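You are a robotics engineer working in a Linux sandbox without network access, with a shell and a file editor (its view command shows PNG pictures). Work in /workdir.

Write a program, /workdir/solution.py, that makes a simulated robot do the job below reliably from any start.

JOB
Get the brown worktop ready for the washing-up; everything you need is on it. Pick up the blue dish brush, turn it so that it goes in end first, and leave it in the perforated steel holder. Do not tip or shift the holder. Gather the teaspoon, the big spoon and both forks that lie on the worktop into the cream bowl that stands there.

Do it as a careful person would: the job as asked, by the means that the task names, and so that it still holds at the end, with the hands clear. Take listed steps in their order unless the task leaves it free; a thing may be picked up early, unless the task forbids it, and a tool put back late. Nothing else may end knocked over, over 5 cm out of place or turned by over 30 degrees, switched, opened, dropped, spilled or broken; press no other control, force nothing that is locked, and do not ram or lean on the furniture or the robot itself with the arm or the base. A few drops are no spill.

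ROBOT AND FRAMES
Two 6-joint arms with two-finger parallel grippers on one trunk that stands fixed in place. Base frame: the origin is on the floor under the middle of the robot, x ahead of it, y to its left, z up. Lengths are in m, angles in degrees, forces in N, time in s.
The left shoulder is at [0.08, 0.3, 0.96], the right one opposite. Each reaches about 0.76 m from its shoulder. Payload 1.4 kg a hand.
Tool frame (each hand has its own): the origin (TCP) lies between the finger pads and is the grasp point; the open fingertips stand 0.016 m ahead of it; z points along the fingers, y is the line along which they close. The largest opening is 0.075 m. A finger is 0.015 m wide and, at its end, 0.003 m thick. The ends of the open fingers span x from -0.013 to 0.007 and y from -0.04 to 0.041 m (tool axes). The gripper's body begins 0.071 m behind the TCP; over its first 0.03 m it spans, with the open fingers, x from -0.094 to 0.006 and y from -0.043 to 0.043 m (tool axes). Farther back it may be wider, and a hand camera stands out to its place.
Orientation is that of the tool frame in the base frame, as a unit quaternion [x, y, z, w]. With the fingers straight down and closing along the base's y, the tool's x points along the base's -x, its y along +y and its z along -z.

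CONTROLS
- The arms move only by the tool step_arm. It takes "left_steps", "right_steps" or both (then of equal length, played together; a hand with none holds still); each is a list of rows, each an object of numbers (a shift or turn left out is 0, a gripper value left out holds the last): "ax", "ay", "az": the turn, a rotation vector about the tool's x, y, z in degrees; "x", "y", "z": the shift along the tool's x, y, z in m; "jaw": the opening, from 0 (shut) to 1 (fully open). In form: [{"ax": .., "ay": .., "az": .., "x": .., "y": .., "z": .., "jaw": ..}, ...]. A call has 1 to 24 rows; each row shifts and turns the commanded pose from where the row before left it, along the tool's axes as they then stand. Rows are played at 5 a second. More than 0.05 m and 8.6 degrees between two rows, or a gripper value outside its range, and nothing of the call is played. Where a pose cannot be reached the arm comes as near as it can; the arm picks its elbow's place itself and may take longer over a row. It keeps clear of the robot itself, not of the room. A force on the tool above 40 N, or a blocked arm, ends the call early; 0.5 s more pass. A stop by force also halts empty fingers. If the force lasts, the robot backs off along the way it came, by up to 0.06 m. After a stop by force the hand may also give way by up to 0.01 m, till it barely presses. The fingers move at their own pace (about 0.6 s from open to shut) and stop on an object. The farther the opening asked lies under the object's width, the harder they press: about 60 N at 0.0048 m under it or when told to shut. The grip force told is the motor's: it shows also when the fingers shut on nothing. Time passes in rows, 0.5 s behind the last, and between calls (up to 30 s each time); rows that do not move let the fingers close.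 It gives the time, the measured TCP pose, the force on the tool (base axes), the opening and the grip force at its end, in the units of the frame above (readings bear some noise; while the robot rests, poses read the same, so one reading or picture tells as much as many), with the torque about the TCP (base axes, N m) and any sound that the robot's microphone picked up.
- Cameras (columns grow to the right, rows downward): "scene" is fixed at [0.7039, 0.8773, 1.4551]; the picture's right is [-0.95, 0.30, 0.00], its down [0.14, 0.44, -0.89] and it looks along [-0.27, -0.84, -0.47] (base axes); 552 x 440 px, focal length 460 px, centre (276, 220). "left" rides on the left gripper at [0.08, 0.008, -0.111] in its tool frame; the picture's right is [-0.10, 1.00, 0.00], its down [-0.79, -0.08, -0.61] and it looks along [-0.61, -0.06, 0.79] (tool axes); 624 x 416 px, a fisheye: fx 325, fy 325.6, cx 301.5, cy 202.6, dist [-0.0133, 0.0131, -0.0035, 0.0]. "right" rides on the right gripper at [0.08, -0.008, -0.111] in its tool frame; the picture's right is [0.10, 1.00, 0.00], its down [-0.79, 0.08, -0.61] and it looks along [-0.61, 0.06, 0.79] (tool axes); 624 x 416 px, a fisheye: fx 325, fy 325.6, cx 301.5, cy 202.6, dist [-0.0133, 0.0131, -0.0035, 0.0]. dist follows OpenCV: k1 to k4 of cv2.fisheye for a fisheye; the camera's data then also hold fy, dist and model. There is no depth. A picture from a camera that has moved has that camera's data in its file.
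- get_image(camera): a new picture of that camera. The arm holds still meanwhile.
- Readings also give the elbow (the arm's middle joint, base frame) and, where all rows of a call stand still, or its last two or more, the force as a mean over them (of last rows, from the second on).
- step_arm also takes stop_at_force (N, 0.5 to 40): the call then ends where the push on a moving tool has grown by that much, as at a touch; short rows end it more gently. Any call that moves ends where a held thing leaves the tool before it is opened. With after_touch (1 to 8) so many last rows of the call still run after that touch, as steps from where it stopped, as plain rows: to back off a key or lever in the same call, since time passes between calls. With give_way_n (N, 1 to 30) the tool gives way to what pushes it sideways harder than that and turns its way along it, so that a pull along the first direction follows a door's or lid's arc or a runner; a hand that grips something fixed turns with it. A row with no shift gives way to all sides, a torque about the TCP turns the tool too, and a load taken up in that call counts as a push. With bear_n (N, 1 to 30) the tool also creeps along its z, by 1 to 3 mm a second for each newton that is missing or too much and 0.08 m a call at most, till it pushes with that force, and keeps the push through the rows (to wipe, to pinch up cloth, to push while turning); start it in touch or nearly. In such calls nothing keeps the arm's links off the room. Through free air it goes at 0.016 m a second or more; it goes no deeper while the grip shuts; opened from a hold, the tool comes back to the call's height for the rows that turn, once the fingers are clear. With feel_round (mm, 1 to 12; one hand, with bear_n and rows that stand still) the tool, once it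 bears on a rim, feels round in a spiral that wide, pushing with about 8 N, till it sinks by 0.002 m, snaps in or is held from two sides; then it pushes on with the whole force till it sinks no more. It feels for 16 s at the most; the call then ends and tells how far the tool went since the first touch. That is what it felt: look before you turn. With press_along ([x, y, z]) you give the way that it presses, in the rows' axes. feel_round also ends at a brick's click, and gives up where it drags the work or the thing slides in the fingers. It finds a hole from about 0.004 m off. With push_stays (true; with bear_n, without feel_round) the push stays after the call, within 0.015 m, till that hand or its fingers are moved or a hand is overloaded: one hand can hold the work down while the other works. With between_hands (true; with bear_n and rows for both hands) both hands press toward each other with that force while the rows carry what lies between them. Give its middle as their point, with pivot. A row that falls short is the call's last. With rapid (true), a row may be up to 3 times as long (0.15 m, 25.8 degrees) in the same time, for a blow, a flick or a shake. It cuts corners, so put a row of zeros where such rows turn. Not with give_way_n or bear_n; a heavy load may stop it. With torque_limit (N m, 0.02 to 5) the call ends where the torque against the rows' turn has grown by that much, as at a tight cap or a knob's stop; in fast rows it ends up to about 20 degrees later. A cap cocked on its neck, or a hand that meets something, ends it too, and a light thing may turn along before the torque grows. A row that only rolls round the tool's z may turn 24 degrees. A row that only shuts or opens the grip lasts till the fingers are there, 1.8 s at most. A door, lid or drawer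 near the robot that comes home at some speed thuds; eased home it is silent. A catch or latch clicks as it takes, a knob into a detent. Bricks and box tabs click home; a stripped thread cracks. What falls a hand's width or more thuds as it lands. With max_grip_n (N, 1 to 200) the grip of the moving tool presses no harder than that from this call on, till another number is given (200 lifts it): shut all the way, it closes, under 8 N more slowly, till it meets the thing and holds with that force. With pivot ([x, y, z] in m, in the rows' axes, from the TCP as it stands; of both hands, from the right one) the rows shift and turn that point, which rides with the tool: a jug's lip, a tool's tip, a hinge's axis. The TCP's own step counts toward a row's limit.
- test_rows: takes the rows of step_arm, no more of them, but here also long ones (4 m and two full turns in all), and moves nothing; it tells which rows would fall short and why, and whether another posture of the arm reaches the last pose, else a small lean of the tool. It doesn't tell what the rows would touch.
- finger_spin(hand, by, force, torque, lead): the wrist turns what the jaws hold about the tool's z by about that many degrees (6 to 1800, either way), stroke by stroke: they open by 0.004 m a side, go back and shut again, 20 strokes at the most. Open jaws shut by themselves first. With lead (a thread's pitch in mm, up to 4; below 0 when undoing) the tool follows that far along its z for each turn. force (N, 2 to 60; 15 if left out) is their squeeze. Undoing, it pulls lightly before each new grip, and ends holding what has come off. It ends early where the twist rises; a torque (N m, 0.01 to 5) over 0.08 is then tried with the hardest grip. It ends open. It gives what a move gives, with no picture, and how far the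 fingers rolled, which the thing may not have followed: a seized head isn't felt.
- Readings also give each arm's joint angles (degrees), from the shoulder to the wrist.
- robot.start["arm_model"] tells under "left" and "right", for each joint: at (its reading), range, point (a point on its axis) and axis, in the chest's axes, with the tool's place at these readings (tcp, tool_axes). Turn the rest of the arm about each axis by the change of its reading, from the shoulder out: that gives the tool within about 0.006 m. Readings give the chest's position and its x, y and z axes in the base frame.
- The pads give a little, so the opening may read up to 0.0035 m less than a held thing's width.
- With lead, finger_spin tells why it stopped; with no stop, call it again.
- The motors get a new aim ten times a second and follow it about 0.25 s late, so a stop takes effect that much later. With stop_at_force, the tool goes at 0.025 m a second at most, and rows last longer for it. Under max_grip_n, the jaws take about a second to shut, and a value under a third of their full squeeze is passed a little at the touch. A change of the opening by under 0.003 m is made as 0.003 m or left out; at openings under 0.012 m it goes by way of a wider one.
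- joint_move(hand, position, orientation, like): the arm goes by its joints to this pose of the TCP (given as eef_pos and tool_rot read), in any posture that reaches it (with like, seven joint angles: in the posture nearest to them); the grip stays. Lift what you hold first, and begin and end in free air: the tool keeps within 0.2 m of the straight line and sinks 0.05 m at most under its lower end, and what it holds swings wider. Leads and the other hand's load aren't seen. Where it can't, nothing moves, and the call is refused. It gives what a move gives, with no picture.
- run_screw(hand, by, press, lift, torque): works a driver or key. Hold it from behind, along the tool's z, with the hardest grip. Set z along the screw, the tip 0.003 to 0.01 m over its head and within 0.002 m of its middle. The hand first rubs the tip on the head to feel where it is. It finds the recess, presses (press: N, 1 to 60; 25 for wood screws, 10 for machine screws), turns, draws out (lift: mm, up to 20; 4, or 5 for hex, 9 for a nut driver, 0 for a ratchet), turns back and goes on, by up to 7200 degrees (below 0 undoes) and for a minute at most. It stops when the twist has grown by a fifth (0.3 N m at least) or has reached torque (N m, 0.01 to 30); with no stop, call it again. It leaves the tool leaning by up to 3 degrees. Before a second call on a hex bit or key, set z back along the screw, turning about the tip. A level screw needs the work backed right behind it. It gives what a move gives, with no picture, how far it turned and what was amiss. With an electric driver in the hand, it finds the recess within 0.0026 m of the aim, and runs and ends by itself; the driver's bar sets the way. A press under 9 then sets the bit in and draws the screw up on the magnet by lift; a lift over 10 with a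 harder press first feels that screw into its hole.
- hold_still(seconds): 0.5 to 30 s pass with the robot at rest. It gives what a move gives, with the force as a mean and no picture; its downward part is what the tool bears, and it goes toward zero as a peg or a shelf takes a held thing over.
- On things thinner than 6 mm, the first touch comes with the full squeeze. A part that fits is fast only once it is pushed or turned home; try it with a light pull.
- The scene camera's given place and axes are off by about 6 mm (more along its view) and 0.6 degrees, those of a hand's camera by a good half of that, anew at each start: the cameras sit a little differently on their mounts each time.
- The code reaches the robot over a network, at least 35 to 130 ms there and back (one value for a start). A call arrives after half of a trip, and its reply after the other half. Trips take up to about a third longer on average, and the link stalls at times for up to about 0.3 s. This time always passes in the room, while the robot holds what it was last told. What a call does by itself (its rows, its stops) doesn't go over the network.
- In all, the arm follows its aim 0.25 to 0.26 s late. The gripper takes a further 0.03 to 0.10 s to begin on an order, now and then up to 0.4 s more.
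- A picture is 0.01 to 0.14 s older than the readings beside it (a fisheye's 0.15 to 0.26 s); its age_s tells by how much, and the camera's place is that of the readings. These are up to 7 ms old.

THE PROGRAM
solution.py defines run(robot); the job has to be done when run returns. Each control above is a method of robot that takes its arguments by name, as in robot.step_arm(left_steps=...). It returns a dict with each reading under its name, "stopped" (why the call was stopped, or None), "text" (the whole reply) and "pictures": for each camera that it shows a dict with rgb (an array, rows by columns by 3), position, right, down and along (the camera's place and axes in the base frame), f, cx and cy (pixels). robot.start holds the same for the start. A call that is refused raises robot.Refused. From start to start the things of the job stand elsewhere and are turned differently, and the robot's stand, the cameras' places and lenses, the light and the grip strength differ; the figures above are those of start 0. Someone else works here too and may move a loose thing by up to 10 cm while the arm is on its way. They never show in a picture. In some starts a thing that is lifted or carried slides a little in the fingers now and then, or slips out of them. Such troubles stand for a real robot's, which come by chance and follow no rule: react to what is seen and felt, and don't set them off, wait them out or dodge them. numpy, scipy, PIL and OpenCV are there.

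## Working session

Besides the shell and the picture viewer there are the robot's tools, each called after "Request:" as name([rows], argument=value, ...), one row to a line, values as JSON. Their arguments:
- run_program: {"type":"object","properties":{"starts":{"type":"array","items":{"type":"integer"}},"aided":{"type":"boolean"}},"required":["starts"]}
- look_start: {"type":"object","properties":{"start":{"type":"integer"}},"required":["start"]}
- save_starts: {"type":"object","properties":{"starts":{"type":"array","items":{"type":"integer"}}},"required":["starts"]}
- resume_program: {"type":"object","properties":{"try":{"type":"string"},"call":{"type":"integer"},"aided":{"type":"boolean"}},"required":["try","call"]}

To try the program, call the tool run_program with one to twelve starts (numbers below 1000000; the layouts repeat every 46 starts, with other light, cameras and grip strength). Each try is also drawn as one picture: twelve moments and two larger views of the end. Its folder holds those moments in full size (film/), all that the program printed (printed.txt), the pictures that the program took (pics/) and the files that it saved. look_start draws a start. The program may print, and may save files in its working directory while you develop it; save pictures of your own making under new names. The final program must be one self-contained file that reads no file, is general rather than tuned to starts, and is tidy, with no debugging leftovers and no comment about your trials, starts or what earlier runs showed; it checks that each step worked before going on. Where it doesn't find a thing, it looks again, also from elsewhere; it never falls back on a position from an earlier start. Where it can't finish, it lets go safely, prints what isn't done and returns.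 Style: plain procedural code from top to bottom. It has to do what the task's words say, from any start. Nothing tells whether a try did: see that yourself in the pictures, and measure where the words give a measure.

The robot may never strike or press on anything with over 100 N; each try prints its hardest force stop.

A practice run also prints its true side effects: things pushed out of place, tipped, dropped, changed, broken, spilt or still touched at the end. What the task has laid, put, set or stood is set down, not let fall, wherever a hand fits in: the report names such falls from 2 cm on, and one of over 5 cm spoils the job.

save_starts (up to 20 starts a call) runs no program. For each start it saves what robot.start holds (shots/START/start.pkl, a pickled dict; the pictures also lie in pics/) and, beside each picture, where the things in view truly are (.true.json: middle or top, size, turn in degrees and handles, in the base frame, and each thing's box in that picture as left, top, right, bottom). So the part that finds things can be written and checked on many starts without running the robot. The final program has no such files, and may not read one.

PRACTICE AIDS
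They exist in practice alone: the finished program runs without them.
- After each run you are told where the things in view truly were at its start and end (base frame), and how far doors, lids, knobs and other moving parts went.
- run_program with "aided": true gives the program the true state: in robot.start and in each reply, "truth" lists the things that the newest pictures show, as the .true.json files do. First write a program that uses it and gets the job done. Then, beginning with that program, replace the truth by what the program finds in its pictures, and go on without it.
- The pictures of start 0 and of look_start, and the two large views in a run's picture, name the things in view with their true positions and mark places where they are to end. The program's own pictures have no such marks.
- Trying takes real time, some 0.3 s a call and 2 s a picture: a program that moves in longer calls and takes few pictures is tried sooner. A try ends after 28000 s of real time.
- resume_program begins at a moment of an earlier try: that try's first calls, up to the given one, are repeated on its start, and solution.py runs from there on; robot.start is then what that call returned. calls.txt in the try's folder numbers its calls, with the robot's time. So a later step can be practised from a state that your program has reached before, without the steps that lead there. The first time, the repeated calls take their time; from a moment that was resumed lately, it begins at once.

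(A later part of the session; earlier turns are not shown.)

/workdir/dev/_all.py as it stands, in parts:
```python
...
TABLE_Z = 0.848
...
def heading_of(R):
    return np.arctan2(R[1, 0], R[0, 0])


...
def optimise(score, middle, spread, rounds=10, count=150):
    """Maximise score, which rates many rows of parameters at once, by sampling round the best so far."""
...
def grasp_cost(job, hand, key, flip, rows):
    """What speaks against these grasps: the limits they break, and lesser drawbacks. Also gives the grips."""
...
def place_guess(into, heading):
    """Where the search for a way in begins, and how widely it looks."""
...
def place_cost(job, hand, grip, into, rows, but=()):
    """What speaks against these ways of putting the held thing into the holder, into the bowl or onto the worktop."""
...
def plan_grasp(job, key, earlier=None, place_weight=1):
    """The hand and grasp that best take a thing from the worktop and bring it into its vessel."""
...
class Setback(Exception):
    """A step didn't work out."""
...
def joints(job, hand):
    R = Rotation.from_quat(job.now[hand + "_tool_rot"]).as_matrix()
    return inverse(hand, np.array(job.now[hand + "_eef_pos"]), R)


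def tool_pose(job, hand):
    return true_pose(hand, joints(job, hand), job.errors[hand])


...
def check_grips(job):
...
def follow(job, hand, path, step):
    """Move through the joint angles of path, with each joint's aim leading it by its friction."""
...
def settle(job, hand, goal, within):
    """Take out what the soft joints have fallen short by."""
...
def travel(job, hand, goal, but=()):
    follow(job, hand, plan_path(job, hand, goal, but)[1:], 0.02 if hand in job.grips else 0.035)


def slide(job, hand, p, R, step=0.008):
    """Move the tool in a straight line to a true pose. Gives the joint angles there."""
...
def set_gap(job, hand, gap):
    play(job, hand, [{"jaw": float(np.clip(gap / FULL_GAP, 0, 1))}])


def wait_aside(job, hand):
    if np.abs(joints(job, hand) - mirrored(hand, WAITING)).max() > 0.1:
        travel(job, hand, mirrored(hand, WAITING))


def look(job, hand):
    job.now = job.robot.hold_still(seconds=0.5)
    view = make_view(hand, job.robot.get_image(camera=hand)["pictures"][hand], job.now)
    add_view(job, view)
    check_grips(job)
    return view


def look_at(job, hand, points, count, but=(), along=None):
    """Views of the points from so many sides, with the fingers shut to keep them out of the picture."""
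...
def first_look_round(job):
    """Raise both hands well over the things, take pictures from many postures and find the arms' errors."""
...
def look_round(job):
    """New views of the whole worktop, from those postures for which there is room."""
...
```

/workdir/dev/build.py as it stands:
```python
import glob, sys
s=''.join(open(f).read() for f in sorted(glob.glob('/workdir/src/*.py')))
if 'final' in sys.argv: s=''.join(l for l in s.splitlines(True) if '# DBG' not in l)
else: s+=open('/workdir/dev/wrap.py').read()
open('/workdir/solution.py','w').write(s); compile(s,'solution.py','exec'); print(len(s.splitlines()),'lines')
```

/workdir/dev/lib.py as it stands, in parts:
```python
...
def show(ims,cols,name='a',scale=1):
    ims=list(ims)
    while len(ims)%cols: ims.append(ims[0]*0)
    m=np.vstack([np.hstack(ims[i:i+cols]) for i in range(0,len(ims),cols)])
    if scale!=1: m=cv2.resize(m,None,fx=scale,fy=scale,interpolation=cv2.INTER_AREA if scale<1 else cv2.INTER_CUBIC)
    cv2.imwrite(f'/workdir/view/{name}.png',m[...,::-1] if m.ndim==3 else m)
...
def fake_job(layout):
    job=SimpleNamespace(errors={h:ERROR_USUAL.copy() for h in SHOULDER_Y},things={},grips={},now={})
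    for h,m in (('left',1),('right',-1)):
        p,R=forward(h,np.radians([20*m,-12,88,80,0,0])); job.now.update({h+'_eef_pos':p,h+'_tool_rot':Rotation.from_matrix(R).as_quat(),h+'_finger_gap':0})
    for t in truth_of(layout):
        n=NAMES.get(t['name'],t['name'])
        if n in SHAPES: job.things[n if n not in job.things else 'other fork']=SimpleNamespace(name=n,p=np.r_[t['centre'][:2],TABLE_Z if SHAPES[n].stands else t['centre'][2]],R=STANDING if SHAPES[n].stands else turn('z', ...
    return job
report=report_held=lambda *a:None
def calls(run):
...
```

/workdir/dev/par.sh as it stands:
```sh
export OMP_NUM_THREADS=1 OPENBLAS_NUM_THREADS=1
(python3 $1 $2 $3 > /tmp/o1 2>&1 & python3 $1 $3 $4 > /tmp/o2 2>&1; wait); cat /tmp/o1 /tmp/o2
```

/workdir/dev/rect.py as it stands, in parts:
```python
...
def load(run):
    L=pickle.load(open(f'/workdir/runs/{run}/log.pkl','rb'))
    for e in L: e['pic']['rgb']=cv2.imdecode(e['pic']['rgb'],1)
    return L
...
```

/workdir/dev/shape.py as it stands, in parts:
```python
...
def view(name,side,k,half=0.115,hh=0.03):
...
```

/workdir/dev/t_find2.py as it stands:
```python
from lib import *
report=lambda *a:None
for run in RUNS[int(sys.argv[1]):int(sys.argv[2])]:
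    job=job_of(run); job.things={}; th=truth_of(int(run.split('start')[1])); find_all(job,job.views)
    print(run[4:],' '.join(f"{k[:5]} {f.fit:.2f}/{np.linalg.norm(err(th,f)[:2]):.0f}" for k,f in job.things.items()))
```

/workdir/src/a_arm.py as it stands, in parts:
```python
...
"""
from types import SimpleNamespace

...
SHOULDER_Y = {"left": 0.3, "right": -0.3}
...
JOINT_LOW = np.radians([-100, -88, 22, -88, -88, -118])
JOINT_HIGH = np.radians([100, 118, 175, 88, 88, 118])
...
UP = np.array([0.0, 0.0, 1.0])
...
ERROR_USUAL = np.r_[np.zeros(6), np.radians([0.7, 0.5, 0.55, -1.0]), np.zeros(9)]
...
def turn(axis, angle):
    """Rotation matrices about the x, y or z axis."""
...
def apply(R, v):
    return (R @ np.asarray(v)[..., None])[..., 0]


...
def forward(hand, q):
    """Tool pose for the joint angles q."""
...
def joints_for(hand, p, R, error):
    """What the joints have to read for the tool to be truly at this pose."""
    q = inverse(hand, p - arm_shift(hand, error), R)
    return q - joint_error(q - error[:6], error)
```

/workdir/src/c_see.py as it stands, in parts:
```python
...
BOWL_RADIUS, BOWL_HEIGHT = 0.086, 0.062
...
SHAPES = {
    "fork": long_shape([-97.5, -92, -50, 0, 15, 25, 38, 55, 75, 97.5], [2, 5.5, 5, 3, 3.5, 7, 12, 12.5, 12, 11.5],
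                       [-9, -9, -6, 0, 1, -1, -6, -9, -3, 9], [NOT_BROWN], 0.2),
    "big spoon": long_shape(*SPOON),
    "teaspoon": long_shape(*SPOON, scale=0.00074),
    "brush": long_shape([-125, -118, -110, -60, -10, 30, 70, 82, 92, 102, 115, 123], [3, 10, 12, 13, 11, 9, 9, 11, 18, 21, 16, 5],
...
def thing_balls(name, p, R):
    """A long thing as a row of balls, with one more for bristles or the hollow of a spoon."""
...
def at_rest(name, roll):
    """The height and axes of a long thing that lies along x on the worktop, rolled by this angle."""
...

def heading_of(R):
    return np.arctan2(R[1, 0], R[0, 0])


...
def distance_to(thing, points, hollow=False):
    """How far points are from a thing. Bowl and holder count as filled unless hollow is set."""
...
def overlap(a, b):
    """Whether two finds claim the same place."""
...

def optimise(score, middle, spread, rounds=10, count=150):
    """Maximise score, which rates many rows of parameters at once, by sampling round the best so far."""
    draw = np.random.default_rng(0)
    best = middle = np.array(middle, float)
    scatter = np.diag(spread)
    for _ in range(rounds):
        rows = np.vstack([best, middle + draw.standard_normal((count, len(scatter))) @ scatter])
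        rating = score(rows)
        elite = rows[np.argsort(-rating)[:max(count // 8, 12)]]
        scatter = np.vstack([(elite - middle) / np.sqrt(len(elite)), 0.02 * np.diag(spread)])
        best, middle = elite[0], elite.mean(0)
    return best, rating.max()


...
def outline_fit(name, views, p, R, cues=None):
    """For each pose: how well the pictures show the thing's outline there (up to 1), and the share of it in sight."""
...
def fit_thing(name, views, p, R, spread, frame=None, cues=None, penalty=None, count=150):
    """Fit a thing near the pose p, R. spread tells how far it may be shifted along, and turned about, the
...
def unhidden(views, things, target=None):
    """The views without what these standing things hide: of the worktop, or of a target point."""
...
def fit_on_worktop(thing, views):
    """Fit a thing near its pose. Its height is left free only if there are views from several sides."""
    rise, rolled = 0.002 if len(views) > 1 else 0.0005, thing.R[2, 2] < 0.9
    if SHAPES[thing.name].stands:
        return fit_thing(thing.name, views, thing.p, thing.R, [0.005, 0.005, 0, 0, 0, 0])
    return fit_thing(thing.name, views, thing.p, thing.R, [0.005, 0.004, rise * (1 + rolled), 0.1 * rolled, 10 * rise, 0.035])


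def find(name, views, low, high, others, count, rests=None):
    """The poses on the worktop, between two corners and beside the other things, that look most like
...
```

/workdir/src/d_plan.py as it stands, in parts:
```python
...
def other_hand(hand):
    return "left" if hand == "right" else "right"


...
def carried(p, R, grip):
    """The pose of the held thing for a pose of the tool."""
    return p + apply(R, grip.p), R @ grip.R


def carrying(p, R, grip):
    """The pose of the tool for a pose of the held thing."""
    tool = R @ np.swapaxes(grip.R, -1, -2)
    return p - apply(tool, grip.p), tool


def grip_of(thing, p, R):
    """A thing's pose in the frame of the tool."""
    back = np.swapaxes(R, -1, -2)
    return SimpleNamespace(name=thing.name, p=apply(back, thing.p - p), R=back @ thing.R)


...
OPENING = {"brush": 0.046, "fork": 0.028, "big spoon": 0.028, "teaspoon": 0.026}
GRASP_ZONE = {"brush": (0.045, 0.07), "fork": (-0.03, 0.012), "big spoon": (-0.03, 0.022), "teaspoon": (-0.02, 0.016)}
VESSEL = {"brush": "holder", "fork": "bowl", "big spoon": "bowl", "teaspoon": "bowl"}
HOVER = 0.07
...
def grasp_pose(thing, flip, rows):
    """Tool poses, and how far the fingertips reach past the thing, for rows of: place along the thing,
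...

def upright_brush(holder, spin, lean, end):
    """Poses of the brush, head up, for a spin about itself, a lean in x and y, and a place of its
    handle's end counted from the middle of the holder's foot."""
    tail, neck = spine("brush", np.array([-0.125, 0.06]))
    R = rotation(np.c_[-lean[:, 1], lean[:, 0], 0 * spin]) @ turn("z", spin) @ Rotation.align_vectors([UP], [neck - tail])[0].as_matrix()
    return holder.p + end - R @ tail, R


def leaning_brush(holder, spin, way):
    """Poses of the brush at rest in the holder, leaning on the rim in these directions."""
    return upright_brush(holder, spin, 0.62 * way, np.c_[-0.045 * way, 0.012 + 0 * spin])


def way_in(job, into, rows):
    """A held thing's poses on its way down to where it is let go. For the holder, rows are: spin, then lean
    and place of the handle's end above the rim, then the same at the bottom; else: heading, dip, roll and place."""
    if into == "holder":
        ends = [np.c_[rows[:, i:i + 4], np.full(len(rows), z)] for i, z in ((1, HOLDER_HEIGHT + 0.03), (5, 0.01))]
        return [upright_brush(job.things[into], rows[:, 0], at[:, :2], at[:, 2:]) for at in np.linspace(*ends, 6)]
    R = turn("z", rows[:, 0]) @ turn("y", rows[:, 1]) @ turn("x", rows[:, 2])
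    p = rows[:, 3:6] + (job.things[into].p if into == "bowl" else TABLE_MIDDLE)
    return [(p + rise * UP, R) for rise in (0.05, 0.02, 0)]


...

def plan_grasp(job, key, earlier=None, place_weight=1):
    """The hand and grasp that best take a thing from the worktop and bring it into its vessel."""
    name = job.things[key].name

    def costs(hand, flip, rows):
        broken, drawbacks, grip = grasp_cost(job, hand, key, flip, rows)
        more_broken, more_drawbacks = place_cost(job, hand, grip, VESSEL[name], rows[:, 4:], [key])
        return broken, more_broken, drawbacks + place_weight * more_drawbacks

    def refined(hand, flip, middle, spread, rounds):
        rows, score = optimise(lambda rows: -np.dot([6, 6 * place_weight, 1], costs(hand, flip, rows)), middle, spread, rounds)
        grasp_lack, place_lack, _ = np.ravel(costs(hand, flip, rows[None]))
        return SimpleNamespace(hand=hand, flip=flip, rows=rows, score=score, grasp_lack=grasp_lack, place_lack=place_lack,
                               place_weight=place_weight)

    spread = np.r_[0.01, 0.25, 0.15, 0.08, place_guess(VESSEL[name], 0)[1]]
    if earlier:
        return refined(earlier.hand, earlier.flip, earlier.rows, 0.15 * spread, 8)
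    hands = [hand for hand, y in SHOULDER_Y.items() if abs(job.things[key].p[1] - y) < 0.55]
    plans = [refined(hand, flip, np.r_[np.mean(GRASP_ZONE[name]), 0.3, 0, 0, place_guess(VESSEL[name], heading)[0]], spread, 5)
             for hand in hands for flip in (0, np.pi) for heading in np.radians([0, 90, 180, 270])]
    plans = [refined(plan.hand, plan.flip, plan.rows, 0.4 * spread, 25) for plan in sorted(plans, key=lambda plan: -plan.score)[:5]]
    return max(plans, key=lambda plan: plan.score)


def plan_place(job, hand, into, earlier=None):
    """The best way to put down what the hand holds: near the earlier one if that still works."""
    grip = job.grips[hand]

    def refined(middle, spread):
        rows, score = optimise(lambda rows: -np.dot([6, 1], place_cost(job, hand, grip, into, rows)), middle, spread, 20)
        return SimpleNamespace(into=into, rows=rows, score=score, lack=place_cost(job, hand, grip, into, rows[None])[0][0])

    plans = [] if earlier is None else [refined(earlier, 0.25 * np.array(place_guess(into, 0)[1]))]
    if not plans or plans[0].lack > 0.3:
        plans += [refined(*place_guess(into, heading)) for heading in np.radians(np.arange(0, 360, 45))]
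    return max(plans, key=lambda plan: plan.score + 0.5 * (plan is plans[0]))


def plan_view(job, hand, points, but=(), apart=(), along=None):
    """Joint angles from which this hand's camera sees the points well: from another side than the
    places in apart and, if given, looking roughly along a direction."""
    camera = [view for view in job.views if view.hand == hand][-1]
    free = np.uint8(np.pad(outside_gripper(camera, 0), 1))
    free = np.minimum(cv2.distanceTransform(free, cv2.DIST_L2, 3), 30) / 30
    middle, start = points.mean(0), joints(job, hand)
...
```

```bash
cd /workdir && ls shots/3 shots/3/pics && python3 -c "
import json
d=json.load(open([f for f in __import__('glob').glob('shots/3/**/*scene.true.json',recursive=True)][0]))
for t in (d if isinstance(d,list) else d.get('things',d)): print(t)
" | cut -c1-330; tail -30 runs/009_start3/printed.txt | cut -c1-250
```

```text
shots/3:
pics
start.pkl

shots/3/pics:
000_left.json
000_left.png
000_left.true.json
000_right.json
000_right.png
000_right.true.json
000_scene.json
000_scene.png
000_scene.true.json
{'name': 'dish brush', 'centre': [0.496, -0.436, 0.868], 'size': [0.25, 0.05, 0.039], 'yaw': 171.0, 'tilt': 0, 'foot_top_z': [0.848, 0.887], 'handles': [[0.56, -0.446, 0.861]], 'box': [186, 330, 328, 407]}
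{'name': 'teaspoon', 'centre': [0.452, -0.193, 0.855], 'size': [0.14, 0.029, 0.014], 'yaw': -16.0, 'tilt': 0, 'foot_top_z': [0.848, 0.862], 'handles': [[0.433, -0.188, 0.855]], 'box': [258, 283, 310, 302]}
{'name': 'bowl', 'top': [0.518, -0.035, 0.863], 'size': [0.076, 0.076], 'yaw': 113.0}
{'name': 'spoon', 'centre': [0.52, -0.335, 0.857], 'size': [0.189, 0.039, 0.018], 'yaw': 0.0, 'tilt': 0, 'foot_top_z': [0.848, 0.866], 'handles': [[0.494, -0.335, 0.856]], 'box': [239, 327, 343, 352]}
{'name': 'fork', 'centre': [0.659, 0.105, 0.859], 'size': [0.195, 0.025, 0.022], 'yaw': 180.0, 'tilt': 0, 'foot_top_z': [0.848, 0.87], 'handles': [[0.686, 0.105, 0.855]], 'box': [390, 243, 441, 256]}
{'name': 'fork', 'centre': [0.471, 0.276, 0.859], 'size': [0.195, 0.025, 0.022], 'yaw': 12.0, 'tilt': 0, 'foot_top_z': [0.848, 0.87], 'handles': [[0.444, 0.27, 0.855]], 'box': [309, 211, 376, 219]}
{'name': 'cutlery holder', 'centre': [0.62, -0.24, 0.922], 'size': [0.118, 0.118, 0.148], 'yaw': -90.0, 'tilt': 0, 'foot_top_z': [0.848, 0.996], 'box': [324, 236, 399, 342]}
{'name': 'sliding worktop', 'centre': [0.597, -0.16, 0.837], 'handles': [[0.388, -0.15, 0.838]], 'moves': 'slides', 'axis': [0.0, -1.0, 0.0], 'now': 0.0, 'shut_open': [0.0, 0.305], 'box': [179, 243, 466, 440]}
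{'name': 'salt shaker', 'centre': [0.69, 0.296, 0.892], 'size': [0.042, 0.042, 0.088], 'yaw': -90.0, 'tilt': 0, 'foot_top_z': [0.848, 0.936], 'box': [411, 194, 428, 226]}
{'name': 'bowl', 'centre': [0.518, -0.035, 0.879], 'size': [0.172, 0.172, 0.062], 'yaw': 113.0, 'tilt': 0, 'foot_top_z': [0.848, 0.91], 'box': [295, 227, 367, 271]}
{'name': 'cutlery drawer', 'centre': [0.59, 0.274, 0.564], 'handles': [[0.412, 0.269, 0.623]], 'moves': 'slides', 'axis': [-1.0, 0.0, 0.0], 'now': 0.0, 'shut_open': [0.0, 0.3]}
{'name': 'breakfast board', 'centre': [0.56, -0.17, 0.571], 'size': [0.158, 0.23, 0.012], 'yaw': -90.0, 'tilt': 73, 'foot_top_z': [0.494, 0.648]}
      settle 1.3 [-0.02  0.83  0.73]
   [138] held big spoon fit 0.00 seen 0.00 at [536. -28. 920.] yaw 26 tilt 5 err [-3. -5. -3.] true yaw 20.0 tilt 5
   [142] big spoon    fit 0.76 seen 0.64 at [536. -28. 920.] yaw 26 tilt 5 err [-14.  -3.  16.] true yaw 23.0 tilt 21
      {'name': 'spoon', 'centre': [0.55, -0.025, 0.904], 'size': [0.189, 0.039, 0.018], 'yaw': 23.0, 'tilt': 21, 'foot_top_z': [0.868, 0.941], 'handles': [[0.527, -0.035, 0.897]]}
   plan first fork left 0 [ 0.01 -0.13 -0.22 -0.    0.76  0.09 -0.79  0.11  0.02  0.06] 0.0 0.03
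      settle 8.4 [5.4  3.52 2.41]
      settle 6.2 [ 5.1  -0.08  0.41]
      settle 6.4 [-1.2  -0.98 -5.69]
   [150] first fork   fit 0.85 seen 0.61 at [481. 276. 857.] yaw 12 tilt 1 err [10. -0. -2.] true yaw 12.0 tilt 0
      settle 21.2 [-17.22  -1.22   4.52]
      settle 1.7 [-1.22 -0.22 -0.68]
   [154] first fork   fit 0.75 seen 0.53 at [476. 277. 857.] yaw 13 tilt 0 err [ 5.  1. -2.] true yaw 12.0 tilt 0
      settle 10.6 [-1.46 -1.17 -9.21]
      settle 1.5 [-1.06 -0.37 -0.31]
   at grasp [1.28 1.94 4.39] [4.6, 1.0, -0.2]
   gap 0.0 45.5 [2.3, 0.6, 1.6]
Traceback (most recent call last):
  File "solution.py", line 1069, in run
    try: _run(Spy(robot))
         ~~~~^^^^^^^^^^^^
  File "solution.py", line 1024, in run
    lay_in_bowl(job, key)
    ~~~~~~~~~~~^^^^^^^^^^
  File "solution.py", line 992, in lay_in_bowl
    plan = pick_up(job, key)
  File "solution.py", line 924, in pick_up
    raise Setback("the fingers missed the %s" % key)
<run_path>.Setback: the fingers missed the first fork

calls 158 real 313 s cpu 50
```

View /workdir/runs/009_start3/film.png

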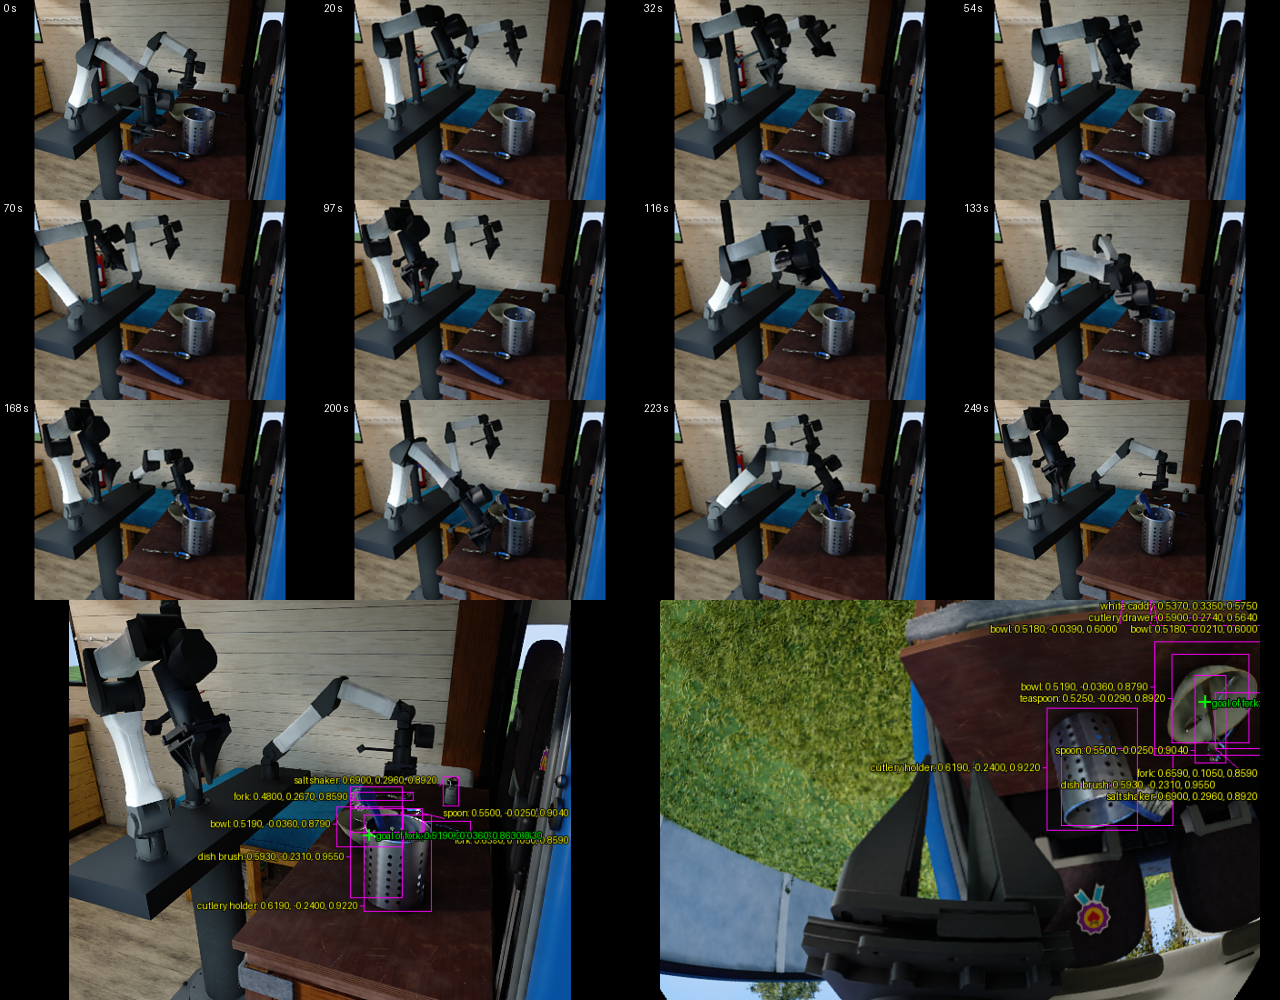

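```bash
cd /workdir/dev && cat > t_plan4.py <<'E'
from lib import *
out=''
for l in range(int(sys.argv[1]),int(sys.argv[2])):
    if l==28: continue
    job=fake_job(l); t=time.time(); pl=plan_grasp(job,'brush'); r=pl.rows[4:]
    out+=f"{l}:{pl.hand[0]} {pl.grasp_lack:.1f}/{pl.place_lack:.1f} s{pl.score:.1f} l{np.degrees(np.hypot(*r[5:7])):2.0f} | "
print(out)
E
time sh par.sh t_plan4.py 0 23 46
```

```text
0:r 0.1/1.8 s-11.9 l15 | 1:r 0.0/0.0 s-0.0 l26 | 2:r 0.0/0.0 s-0.3 l25 | 3:r 0.0/0.0 s-0.2 l24 | 4:r 0.0/0.0 s-0.5 l14 | 5:r 0.0/0.0 s-0.2 l24 | 6:r 0.0/0.0 s-0.0 l25 | 7:r 0.0/0.0 s-0.2 l24 | 8:r 0.0/0.0 s-0.0 l27 | 9:r 0.0/0.0 s-0.0 l26 | 10:r 0.0/0.0 s-0.0 l27 | 11:r 0.0/0.0 s-0.0 l27 | 12:r 0.0/0.0 s-0.0 l26 | 13:r 0.0/0.0 s-0.1 l25 | 14:r 0.0/0.0 s-0.1 l24 | 15:r 0.0/0.0 s-0.2 l24 | 16:r 0.0/0.0 s-0.0 l26 | 17:r 0.0/0.0 s-0.2 l25 | 18:r 0.0/0.0 s-0.2 l25 | 19:r 0.0/0.0 s-0.2 l25 | 20:r 0.0/0.0 s-0.0 l27 | 21:r 0.0/0.0 s-0.2 l24 | 22:r 0.0/0.0 s-0.2 l24 | 
23:r 0.0/0.0 s-0.2 l23 | 24:r 0.0/0.0 s-0.2 l25 | 25:r 0.0/0.0 s-0.1 l25 | 26:r 0.0/0.0 s-0.2 l25 | 27:r 0.0/0.0 s-0.0 l26 | 29:r 0.0/0.0 s-0.0 l27 | 30:r 0.0/0.0 s-0.4 l14 | 31:r 0.0/0.0 s-0.0 l26 | 32:r 0.0/0.0 s-0.2 l25 | 33:r 0.0/0.0 s-0.1 l25 | 34:r 0.0/0.0 s-0.4 l12 | 35:r 0.0/0.0 s-0.1 l25 | 36:r 0.0/0.0 s-0.2 l24 | 37:r 0.0/0.0 s-0.0 l26 | 38:r 0.0/0.0 s-0.0 l27 | 39:r 0.0/0.0 s-0.0 l26 | 40:r 0.0/0.0 s-0.1 l25 | 41:r 0.0/0.0 s-0.0 l26 | 42:r 0.0/0.0 s-0.0 l27 | 43:r 0.0/0.0 s-0.2 l25 | 44:r 0.0/0.0 s-0.0 l27 | 45:r 0.0/0.0 s-0.0 l26 | 
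real	2m36.468s
user	4m58.790s
sys	0m0.165s
```

```bash
cd /workdir/dev && cat > t5.py <<'E'
from lib import *
job=fake_job(0); print({k:(t.p[:2],round(np.degrees(heading_of(t.R)))) for k,t in job.things.items()})
key='brush'; hand='right'
def costs(flip,rows):
    b,d,g=grasp_cost(job,hand,key,flip,rows); b2,d2=place_cost(job,hand,g,'holder',rows[:,4:],[key]); return b,b2,d+d2
spread=np.r_[0.01,0.25,0.15,0.08,place_guess('holder',0)[1]]
for flip in 0,np.pi:
  for h in np.radians([0,90,180,270]):
    r,s=optimise(lambda r:-np.dot([6,6,1],costs(flip,r)),np.r_[.058,.3,0,0,place_guess('holder',h)[0]],spread,5)
    r2,s2=optimise(lambda r:-np.dot([6,6,1],costs(flip,r)),r,.4*spread,25)
    r3,s3=optimise(lambda r:-np.dot([6,6,1],costs(flip,r)),r2,.4*spread,25)
    print(round(flip),round(np.degrees(h)),round(s,1),round(s2,1),round(s3,1),np.ravel(costs(flip,r3[None])),r3)
E
python3 t5.py | sed 's/array//g'
```

```text
{'brush': (([ 0.61, -0.43]), -1), 'holder': (([ 0.72, -0.28]), 0), 'teaspoon': (([ 0.45, -0.27]), -167), 'big spoon': (([ 0.52, -0.34]), 0), 'fork': (([0.52, 0.08]), 179), 'other fork': (([0.52, 0.33]), -52), 'salt shaker': (([0.69, 0.34]), 0), 'bowl': (([ 0.51, -0.07]), 0)}
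0 0 -18.3 -0.7 -0.4 [0.   0.   0.44] [ 0.05  0.61 -0.12 -0.   -0.19 -0.25  0.06 -0.01  0.01  0.04 -0.28 -0.03  0.02]
0 90 -25.7 -13.1 -12.7 [0.13 1.87 0.67] [ 0.07  0.79 -0.12 -0.07 -0.68 -0.13 -0.36  0.01  0.   -0.02 -0.26  0.02 -0.  ]
0 180 -60.4 -22.5 -10.3 [0.07 1.46 1.09] [ 0.07  0.8  -0.4   0.13  1.21 -0.11  0.37 -0.01  0.    0.1   0.29  0.   -0.  ]
0 270 -47.4 -11.4 -11.3 [0.06 1.68 0.88] [ 0.07  0.76  0.27 -0.14  5.27 -0.11 -0.26  0.   -0.01  0.03 -0.24  0.02 -0.01]
3 0 -2932.5 -364.3 -106.7 [ 0.08 16.82  5.26] [ 0.07 -0.78  0.29  0.85 -0.38 -0.29  0.17  0.03 -0.01  0.14  1.15 -0.   -0.04]
3 90 -2582.6 -62.4 -58.9 [0.03 8.92 5.19] [ 0.07 -0.38  0.31  0.82  0.62 -0.21  0.46  0.   -0.03  0.03  1.32 -0.01  0.03]
3 180 -2375.6 -79.3 -21.3 [0.   2.66 5.3 ] [ 0.06 -0.28  0.53  1.05  1.03 -0.72  0.58  0.02  0.01 -0.21  0.53 -0.07  0.11]
3 270 -2193.8 -106.1 -66.7 [ 0.   10.04  6.44] [ 0.07 -0.73  0.33  0.85  5.53 -0.14  0.51  0.01  0.02 -0.06  1.37  0.   -0.  ]
```

```bash
cd /workdir && python3 - <<'E'
s=open('src/c_see.py').read()
s=s.replace('''def optimise(score, middle, spread, rounds=10, count=150):
    """Maximise score, which rates many rows of parameters at once, by sampling round the best so far."""
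    draw = np.random.default_rng(0)
''','''DICE = np.random.default_rng(0)


def optimise(score, middle, spread, rounds=10, count=150):
    """Maximise score, which rates many rows of parameters at once, by sampling round the best so far."""
''').replace('middle + draw.standard_normal','middle + DICE.standard_normal')
s+='''def fit_brush_in_holder(holder, views):
    """The pose, leaning in the holder with its head up, in which the brush fits the views best."""
    spin, angle = np.radians(np.mgrid[0:360:45, 0:360:6]).reshape(2, -1)
    p, R = leaning_brush(holder, spin, np.c_[np.cos(angle), np.sin(angle)])
    best = outline_fit("brush", views, p, R)[0].argmax()
    return fit_thing("brush", views, p[best], R[best], [0.006, 0.006, 0.004, 0.05, 0.05, 0.05])


def fit_piece_in_bowl(name, bowl, views, others, heading=None):
    """The pose in the bowl, beside the other pieces, in which a piece fits the views best; near a heading if given."""
    turned = DICE.uniform(-np.pi, np.pi, 6000) if heading is None else DICE.normal(heading, 0.2, 6000)
    along, across = DICE.uniform([-0.045, -0.035], [0.045, 0.035], (6000, 2)).T
    R = turn("z", turned) @ turn("y", -8 * along + DICE.normal(0, 0.04, 6000))
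    p = bowl.p + apply(turn("z", turned), np.c_[along, across, 0 * along + BOWL_HEIGHT + 0.02])
    for _ in range(6):
        centres, radii = thing_balls(name, p, R)
        p[:, 2] -= (distance_to(bowl, centres, True) - radii).min(1)

    def penalty(p, R):
        centres, radii = thing_balls(name, p, R)
        off_bowl = np.abs((distance_to(bowl, centres, True) - radii).min(1))
        shared = [np.mean(distance_to(other, centres) < 0.005, axis=1) for other in others]
        return 10 * np.maximum(off_bowl - 0.008, 0) + np.maximum(np.max([0 * off_bowl] + shared, 0) - 0.4, 0)

    rating = outline_fit(name, views, p, R, ANY_STEEL)[0] - penalty(p, R)
    fits = [fit_thing(name, views, p[i], R[i], [0.004, 0.003, 0.003, 0.15, 0.04, 0.03], cues=ANY_STEEL, penalty=penalty)
            for i in np.argsort(-rating)[:5]]
    return max(fits, key=lambda thing: thing.fit)


'''
d=open('src/d_plan.py').read()
a=d.index('def upright_brush'); b=d.index('def way_in'); brush=d[a:b]; d=d[:a]+d[b:]
s=s.replace('def heading_of(R)',brush+'def heading_of(R)')
a=d.index('    plans = [refined(hand, flip, np.r_[np.mean(GRASP'); b=d.index('def plan_place')
d=d[:a]+'''    plans = []
    for _ in range(4):
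        rough = [refined(hand, flip, np.r_[np.mean(GRASP_ZONE[name]), 0.4, 0, 0, place_guess(VESSEL[name], heading)[0]], spread, 5)
                 for hand in hands for flip in (0, np.pi) for heading in np.radians([0, 90, 180, 270])]
        rough = sorted(rough, key=lambda plan: -plan.score)[:4] + plans[:1]
        plans = sorted([refined(plan.hand, plan.flip, plan.rows, 0.4 * spread, 25) for plan in rough], key=lambda plan: -plan.score)
        if plans[0].grasp_lack + place_weight * plans[0].place_lack < 0.05:
            break
    return plans[0]


'''+d[b:]
d=d.replace('''def plan_grasp(job, key, earlier=None, place_weight=1):
    """The hand and grasp that best take a thing from the worktop and bring it into its vessel."""''','''def plan_grasp(job, key, place_weight=1, earlier=None):
    """The hand and grasp that best take a thing from the worktop and bring it into its vessel; if an
    earlier plan is given, that one adjusted."""''')
open('src/c_see.py','w').write(s); open('src/d_plan.py','w').write(d)
E
cat > src/f_job.py <<'E'
# ---------------------------------------------------------------- keeping track of the things

TABLE_LOW, TABLE_HIGH = np.array([0.32, -0.58]), np.array([0.8, 0.64])
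LARGE = ["bowl", "holder", "brush", "salt shaker"]
CUTLERY = ["teaspoon", "big spoon", "first fork", "second fork"]
GOOD_FIT, FAIR_FIT = 0.45, 0.3


def name_of(key):
    return "fork" if key.endswith("fork") else key


def others_than(job, key):
    return [thing for other, thing in job.things.items() if other != key]


def contents(job, vessel):
    return [job.things[key] for key in job.done if VESSEL[name_of(key)] == vessel]


def points_of(thing):
    """Points that a camera has to see in order to place the thing."""
    shape = SHAPES[thing.name]
    if not shape.stands:
        return thing_balls(thing.name, thing.p, thing.R)[0]
    return thing.p + turn("z", np.linspace(0, 2 * np.pi, 8, endpoint=False)) @ [shape.radius, 0, shape.height]


def nearer_hand(place):
    return "left" if place[1] > 0 else "right"


def find_all(job, views):
    """Find the large things, then the set of cutlery that explains the pictures best."""
    def finds(name, count):
        known = list(job.things.values())
        found = find(name, unhidden(views, [] if name == "holder" else known), TABLE_LOW, TABLE_HIGH, known, count)
        return [thing for thing in found if thing.fit > FAIR_FIT]

    for key in LARGE:
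        job.things.update(zip([key], finds(key, 3)))
    options = {name: finds(name, 6) + [None] for name in ("teaspoon", "big spoon", "fork")}
    sets = [{key: thing for key, thing in zip(CUTLERY, choice) if thing} for choice in product(*[options[name_of(key)] for key in CUTLERY])]
    sets.sort(key=lambda pieces: -sum(thing.fit for thing in pieces.values()))
    job.things.update(next(pieces for pieces in sets if not any(overlap(a, b) for a, b in combinations(pieces.values(), 2))))
    for k, t in job.things.items(): report(job, k, t)  # DBG


def track(job, key, views, thorough=False):
    """Bring a thing's place on the worktop up to date, looking round it if it may have been moved.
    Gives by how far it has changed, or None if the views don't show it."""
    old, others = job.things[key], [thing for thing in others_than(job, key) if not any(thing is held for held in contents(job, key))]
    views = unhidden(views, others, old.p if SHAPES[old.name].stands else None)
    new = fit_on_worktop(old, views)
    if thorough or (new.seen > 0.4 and new.fit < GOOD_FIT):
        rests = [(old.p[2], turn("z", -heading_of(old.R)) @ old.R)]
        found = find(old.name, views, old.p[:2] - 0.12, old.p[:2] + 0.12, others, 2, rests)
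        if found and found[0].fit > max(new.fit + 0.1, GOOD_FIT):
            new = found[0]
    if thorough or np.linalg.norm(new.p - old.p) > 0.012: report(job, key + "?" * (new.fit < FAIR_FIT or new.seen < 0.3), new)  # DBG
    if new.fit < (FAIR_FIT if thorough else GOOD_FIT) or new.seen < 0.3:
        return None
    job.things[key] = new
    for thing in contents(job, key):
        thing.p = thing.p + new.p - old.p
    return np.linalg.norm(new.p - old.p) + 0.1 * np.linalg.norm(new.R[:, 0] - old.R[:, 0])


def track_neighbours(job, key, views):
    """Bring up to date what else stands or lies near the cameras."""
    for other, thing in list(job.things.items()):
        near = [view for view in views if np.linalg.norm(view.place - thing.p) < 0.45]
        if near and other != key and other not in job.done:
            track(job, other, near)


def check_inside(job, key, views, heading=None):
    """Whether the views show a thing in its vessel. If so, it counts as done."""
    name = name_of(key)
    vessel = job.things[VESSEL[name]]
    if name == "brush":
        thing = fit_brush_in_holder(vessel, views)
    else:
        thing = fit_piece_in_bowl(name, vessel, views, contents(job, "bowl"), heading)
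    report(job, key + " in", thing)  # DBG
    if thing.fit < 0.2:
        return False
    job.things[key] = thing
    job.done.append(key)
    return True


def search(job, key):
    """Find a thing whose place isn't known: first round where it last was, then all over the worktop."""
    name, place = name_of(key), job.last_places.get(key)
    for everywhere in (False, True)[place is None:]:
        if everywhere:
            views = look_round(job)
        else:
            hand = nearer_hand(place)
            wait_aside(job, other_hand(hand))
            views = look_at(job, hand, np.r_[place[:2], TABLE_Z] + turn("z", np.arange(6.0)) @ [0.14, 0, 0], 3, list(job.things))
        track_neighbours(job, key, views)
        rests = None if SHAPES[name].stands else [at_rest(name, roll) for roll in np.radians([0, 180, 100, -100][:4 if name == "brush" else 2])]
        others = list(job.things.values())
        found = find(name, unhidden(views, [] if SHAPES[name].stands else others), TABLE_LOW, TABLE_HIGH, others, 3, rests)
        for t in found: report(job, key + " found", t)  # DBG
        if found and found[0].fit > (FAIR_FIT if everywhere else GOOD_FIT):
            job.things[key] = found[0]
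            return
        if place is not None and key in job.lifted and np.linalg.norm((place - job.things[VESSEL[name]].p)[:2]) < 0.2:
            if check_inside(job, key, views):
                return
    raise Setback("the %s is nowhere to be seen" % key)


def lose_sight_of(job, key):
    job.last_places[key] = job.things.pop(key).p
    raise Setback("the %s doesn't show where it was" % key)


# ---------------------------------------------------------------- picking up and putting down

def hover_over(job, key, plan):
    """Bring the open fingers close over a thing, looking at it on the way. Gives the adjusted plan,
    or None if the thing has been moved."""
    hand = plan.hand
    wait_aside(job, other_hand(hand))
    set_gap(job, hand, OPENING[name_of(key)])
    for back in HOVER, 0.03:
        (p,), (R,), _ = grasp_pose(job.things[key], plan.flip, plan.rows[None])
        travel(job, hand, joints_for(hand, p - back * R[:, 2], R, job.errors[hand]))
        views = [look(job, hand)]
        moved = track(job, key, views, True)
        track_neighbours(job, key, views)
        if moved is None or moved > 0.025:
            return None
        plan = plan_grasp(job, key, plan.place_weight, plan)
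        if plan.grasp_lack > 0.7:
            return None
    return plan


def pick_up(job, key):
    """Grasp a thing and lift it off the worktop. Gives the hand, and the way into the vessel that suits the grasp."""
    for _ in range(4):
        hand = nearer_hand(job.things[key].p)
        wait_aside(job, other_hand(hand))
        views = look_at(job, hand, points_of(job.things[key]), 1, [key])
        if track(job, key, views, True) is None:
            lose_sight_of(job, key)
        track_neighbours(job, key, views)
        plan = plan_grasp(job, key)
        if plan.grasp_lack > 0.3:
            plan = plan_grasp(job, key, 0.02)
        say("   plan", key, plan.hand, round(plan.flip), plan.rows, round(plan.grasp_lack, 2), round(plan.place_lack, 2))  # DBG
        if plan.grasp_lack > 0.7:
            raise Setback("the %s can't be reached where it lies" % key)
        plan = hover_over(job, key, plan)
        if plan:
            break
    else:
        raise Setback("the %s doesn't stay in its place" % key)

    hand = plan.hand
    (p,), (R,), _ = grasp_pose(job.things[key], plan.flip, plan.rows[None])
    settle(job, hand, slide(job, hand, p - 0.015 * R[:, 2], R), 0.0025)
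    slide(job, hand, p - 0.005 * UP, R, 0.005)
    say("   at grasp", (tool_pose(job, hand)[0] - p) * 1000, job.now[hand + "_contact_force"])  # DBG
    set_gap(job, hand, 0)
    say("   gap", job.now[hand + "_finger_gap"], job.now[hand + "_grasp_force"], job.now[hand + "_contact_force"])  # DBG
    grip = job.grips[hand] = grip_of(job.things.pop(key), p, R)
    grip.key = key
    check_grips(job)
    job.lifted.append(key)
    slide(job, hand, p + 0.03 * UP - 0.01 * R[:, 2], R)
    return hand, plan.rows[4:]


def held_thing(job, hand):
    p, R = carried(*tool_pose(job, hand), job.grips[hand])
    return SimpleNamespace(name=job.grips[hand].name, p=p, R=R)


def measure_grip(job, hand, views):
    """Find how the held thing sits in the fingers. Gives by how far that has moved its ends, or None if it doesn't show."""
    old, tool = held_thing(job, hand), tool_pose(job, hand)
    is_brush = old.name == "brush"
    fits = [fit_thing(old.name, views, old.p, old.R, [slid, 0.003, 0.004, 0.06 if is_brush else 0.2, pivoted, 0.04], tool,
                      None if is_brush else ANY_STEEL, count=400) for slid, pivoted in ((0.008, 0.06), (0.015, 0.2), (0.02, 0.5))]
    new = max(fits, key=lambda thing: thing.fit - 0.05 * (thing is not fits[0]))
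    report(job, "held before", old); report(job, "held " + old.name, new)  # DBG
    if new.fit < 0.2:
        return None
    vars(job.grips[hand]).update(vars(grip_of(new, *tool)))
    return np.linalg.norm(points_of(new) - points_of(old), axis=1).max()


def joints_along(job, hand, place):
    """The joint angles on a way in."""
    poses = [carrying(p[0], R[0], job.grips[hand]) for p, R in way_in(job, place.into, place.rows[None])]
    return [np.clip(joints_for(hand, p, R, job.errors[hand]), JOINT_LOW, JOINT_HIGH) for p, R in poses]


def line_up(job, hand, vessel, rows):
    """Hold a thing over its vessel, and watch with the other hand till both are known to be where
    they should. Gives the way down."""
    watcher, place = other_hand(hand), plan_place(job, hand, vessel, rows)
    for _ in range(4):
        say("   place", place.rows, round(place.lack, 2))  # DBG
        if place.lack > 0.8:
            raise Setback("the %s doesn't go into the %s as it is held" % (job.grips[hand].key, vessel))
        wait_aside(job, watcher)
        travel(job, hand, joints_along(job, hand, place)[0])
        points = np.vstack([points_of(held_thing(job, hand)), points_of(job.things[vessel])])
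        views = look_at(job, watcher, points, 2, [vessel] + job.done, tool_pose(job, hand)[1][:, 1])
        moved = track(job, vessel, views, True)
        if moved is None:
            lose_sight_of(job, vessel)
        slid = measure_grip(job, hand, views + [look(job, hand)])
        if slid is None:
            continue
        place = plan_place(job, hand, vessel, place.rows)
        way = joints_along(job, hand, place)
        if moved + slid < 0.035 and place.lack < 0.8 and np.abs(way[0] - joints(job, hand)).max() < 0.35:
            say("   place", place.rows, round(place.lack, 2))  # DBG
            return way
    raise Setback("the %s can't be lined up with the %s" % (job.grips[hand].key, vessel))


def set_down(job, hand, way):
    """Lower the held thing along a way, open the fingers and draw the hand back. Gives where the thing was let go."""
    travel(job, hand, way[0])
    settle(job, hand, way[0], 0.003)
    follow(job, hand, way[1:], 0.007)
    settle(job, hand, way[-1], 0.004)
    thing, (p, R) = held_thing(job, hand), tool_pose(job, hand)
    PEEK(job, hand, thing)  # DBG
    job.last_places[job.grips.pop(hand).key] = thing.p
    set_gap(job, hand, 0.06 if thing.name == "brush" else 0.022)
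    slide(job, hand, p - 0.07 * R[:, 2] + 0.01 * UP, R)
    return thing


def put_in(job, key, hand, rows):
    """Put the held thing into its vessel, and check that it has come to rest there."""
    vessel = VESSEL[name_of(key)]
    thing = set_down(job, hand, line_up(job, hand, vessel, rows))
    views = [look(job, other_hand(hand)), look(job, hand)]
    if not check_inside(job, key, views, heading_of(thing.R)):
        raise Setback("the %s doesn't show in the %s" % (key, vessel))


def get_clear(job):
    """After a setback: lay what is still held on the worktop, and raise the hands."""
    for hand in SHOULDER_Y:
        p, R = tool_pose(job, hand)
        if hand not in job.grips and p[2] < TABLE_Z + 0.1:
            set_gap(job, hand, max(job.now[hand + "_finger_gap"], 0.02))
            slide(job, hand, p - 0.04 * R[:, 2] + 0.03 * UP, R)
    for hand, grip in list(job.grips.items()):
        wait_aside(job, other_hand(hand))
        place = plan_place(job, hand, "worktop")
        if place.lack > 1.5:
            raise Setback("there is no place to lay the %s down" % grip.key)
        set_down(job, hand, joints_along(job, hand, place))


# ---------------------------------------------------------------- the job

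def put_away(job, key):
    """Bring one thing into its vessel, beginning anew after a setback."""
    for attempt in range(8):
        try:
            if attempt:
                get_clear(job)
            for needed in VESSEL[name_of(key)], key:
                if needed not in job.things:
                    search(job, needed)
            if key not in job.done:
                put_in(job, key, *pick_up(job, key))
            return
        except Setback as setback:
            print("Setback: %s." % setback)


def run(robot):
    job = SimpleNamespace(robot=robot, now=robot.start, views=[], matches=[], things={}, last_places={}, grips={}, lifted=[], done=[],
                          errors={hand: ERROR_USUAL for hand in SHOULDER_Y}, leads={hand: np.zeros(6) for hand in SHOULDER_Y})
    DEV.job = job  # DBG
    try:
        find_all(job, first_look_round(job))
        for key in ["brush"] + CUTLERY:
            put_away(job, key)
        get_clear(job)
        for hand in SHOULDER_Y:
            wait_aside(job, hand)
    except Setback as setback:
        print("Stopped: %s." % setback)
    for key in ["brush"] + CUTLERY:
        print("The %s is %sin the %s." % (key, "" if key in job.done else "NOT ", VESSEL[name_of(key)]))
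E
sed -i 's/^from types import SimpleNamespace/from itertools import combinations, product\nfrom types import SimpleNamespace/' src/a_arm.py
cat > dev/wrap.py <<'E'


# ================= development wrapper
import pickle, traceback, time, builtins
np.set_printoptions(precision=2, suppress=True, linewidth=170)
DEV = SimpleNamespace(log=[], truth=[], job=None, n=0, out=None, fric=[], aided=False)
TRUE_NAMES = {'dish brush': 'brush', 'cutlery holder': 'holder', 'spoon': 'big spoon'}
def say(*a):
    builtins.print(*a, file=DEV.out, flush=True)
def print(*a):
    say('[%d]' % DEV.n, *a)
    if not str(a[0]).startswith('The ') or 'NOT' in str(a[0]): builtins.print('[%d]' % DEV.n, *a)
class Spy:
    def __init__(s, r):
        s.r, s.start = r, r.start; s.Refused = r.Refused; DEV.truth = r.start.get('truth') or []; DEV.aided = bool(DEV.truth)
        DEV.log.append(('start', {}, s.pack(r.start)))
    def pack(s, r):
        r = dict(r); r['pictures'] = {c: dict(p, rgb=cv2.imencode('.png', p['rgb'])[1]) for c, p in (r.get('pictures') or {}).items()}; return r
    def __getattr__(s, n):
        def call(**k):
            r = getattr(s.r, n)(**k); DEV.n += 1
            if r.get('truth') and n == 'get_image':
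                new = [t for t in r['truth'] if 'centre' in t]; names = {t['name'] for t in new}
                DEV.truth = new + [t for t in DEV.truth if t['name'] not in names and 'centre' in t]
            if r.get('stopped'): say('   STOP call', DEV.n, r['stopped'])
            heard = [l for l in (r.get('text') or '').split('\n') if 'sound' in l.lower() or 'heard' in l.lower()]
            if heard: say('   SOUND call', DEV.n, heard)
            DEV.log.append((n, k, s.pack(r))); return r
        return call
def _near(t):
    c = [x for x in DEV.truth if TRUE_NAMES.get(x['name'], x['name']) == t.name and 'centre' in x]
    return min(c, key=lambda x: np.linalg.norm(np.array(x['centre']) - t.p)) if c else None
def report(job, key, t):
    c = _near(t); s = '   [%d] %-14s %.2f/%.2f' % (DEV.n, key, getattr(t, 'fit', 0), getattr(t, 'seen', 0))
    if SHAPES[t.name].stands:
        s += ' at %s' % (t.p[:2] * 1e3).round() + ('' if c is None else ' err %s' % ((t.p[:2] - c['centre'][:2]) * 1e3).round())
    else:
        s += ' at %s yaw %.0f tilt %.0f' % ((t.p * 1e3).round(), np.degrees(heading_of(t.R)), np.degrees(np.arccos(np.clip(t.R[2, 2], -1, 1))))
        if c is not None: s += ' err %s true %s/%s' % (((t.p - c['centre']) * 1e3).round(), c.get('yaw'), c.get('tilt'))
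    say(s)
def PEEK(job, hand, thing):
    if DEV.aided: job.robot.get_image(camera=hand)
    report(job, 'let go', thing)
def FRIC(job, hand, path, step):
    DEV.fric.append(np.r_[DEV.n, step, np.linalg.norm(forward(hand, path[-1])[0] - forward(hand, path[0])[0]) * 1e3, (forward(hand, joints(job, hand))[0] - forward(hand, path[-1])[0]) * 1e3, np.degrees(joints(job, hand) - path[-1])])
_run = run
def run(robot):
    t = time.time(); DEV.out = open('log.txt', 'w')
    try: _run(Spy(robot))
    except Exception: print(traceback.format_exc()[-1500:])
    print('calls', DEV.n, 'real %.0f s' % (time.time() - t), 'cpu %.0f' % time.process_time())
    pickle.dump(DEV.log, open('calls.pkl', 'wb'))
    if DEV.job is not None: pickle.dump(dict(errors=DEV.job.errors, things=DEV.job.things, fric=np.array(DEV.fric)), open('state.pkl', 'wb'))
E
sed -i 's/^report=report_held=lambda \*a:None/report=say=PEEK=FRIC=lambda *a:None/' dev/lib.py
python3 dev/build.py && cd dev && sed -i 's/job.things={};/job.things={}; job.done=[];/' t_find2.py && time sh par.sh t_find2.py 0 2 4
```

```text
1357 lines
start46 bowl 0.80/4 holde 0.71/4 brush 0.66/8 salt  0.70/4 teasp 0.63/3 big s 0.67/5 first 0.71/2 secon 0.70/3
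start47 bowl 0.82/4 holde 0.65/4 brush 0.80/7 salt  0.63/1 teasp 0.72/4 big s 0.60/2 first 0.71/4 secon 0.64/2
start49 bowl 0.74/10 holde 0.79/8 brush 0.79/2 salt  0.68/8 teasp 0.62/6 big s 0.70/7 first 0.55/3 secon 0.47/10
start54 bowl 0.69/6 holde 0.71/4 brush 0.80/5 salt  0.67/3 teasp 0.64/3 big s 0.63/2 first 0.72/5 secon 0.66/5
real	0m45.253s
user	1m26.156s
sys	0m2.751s
```

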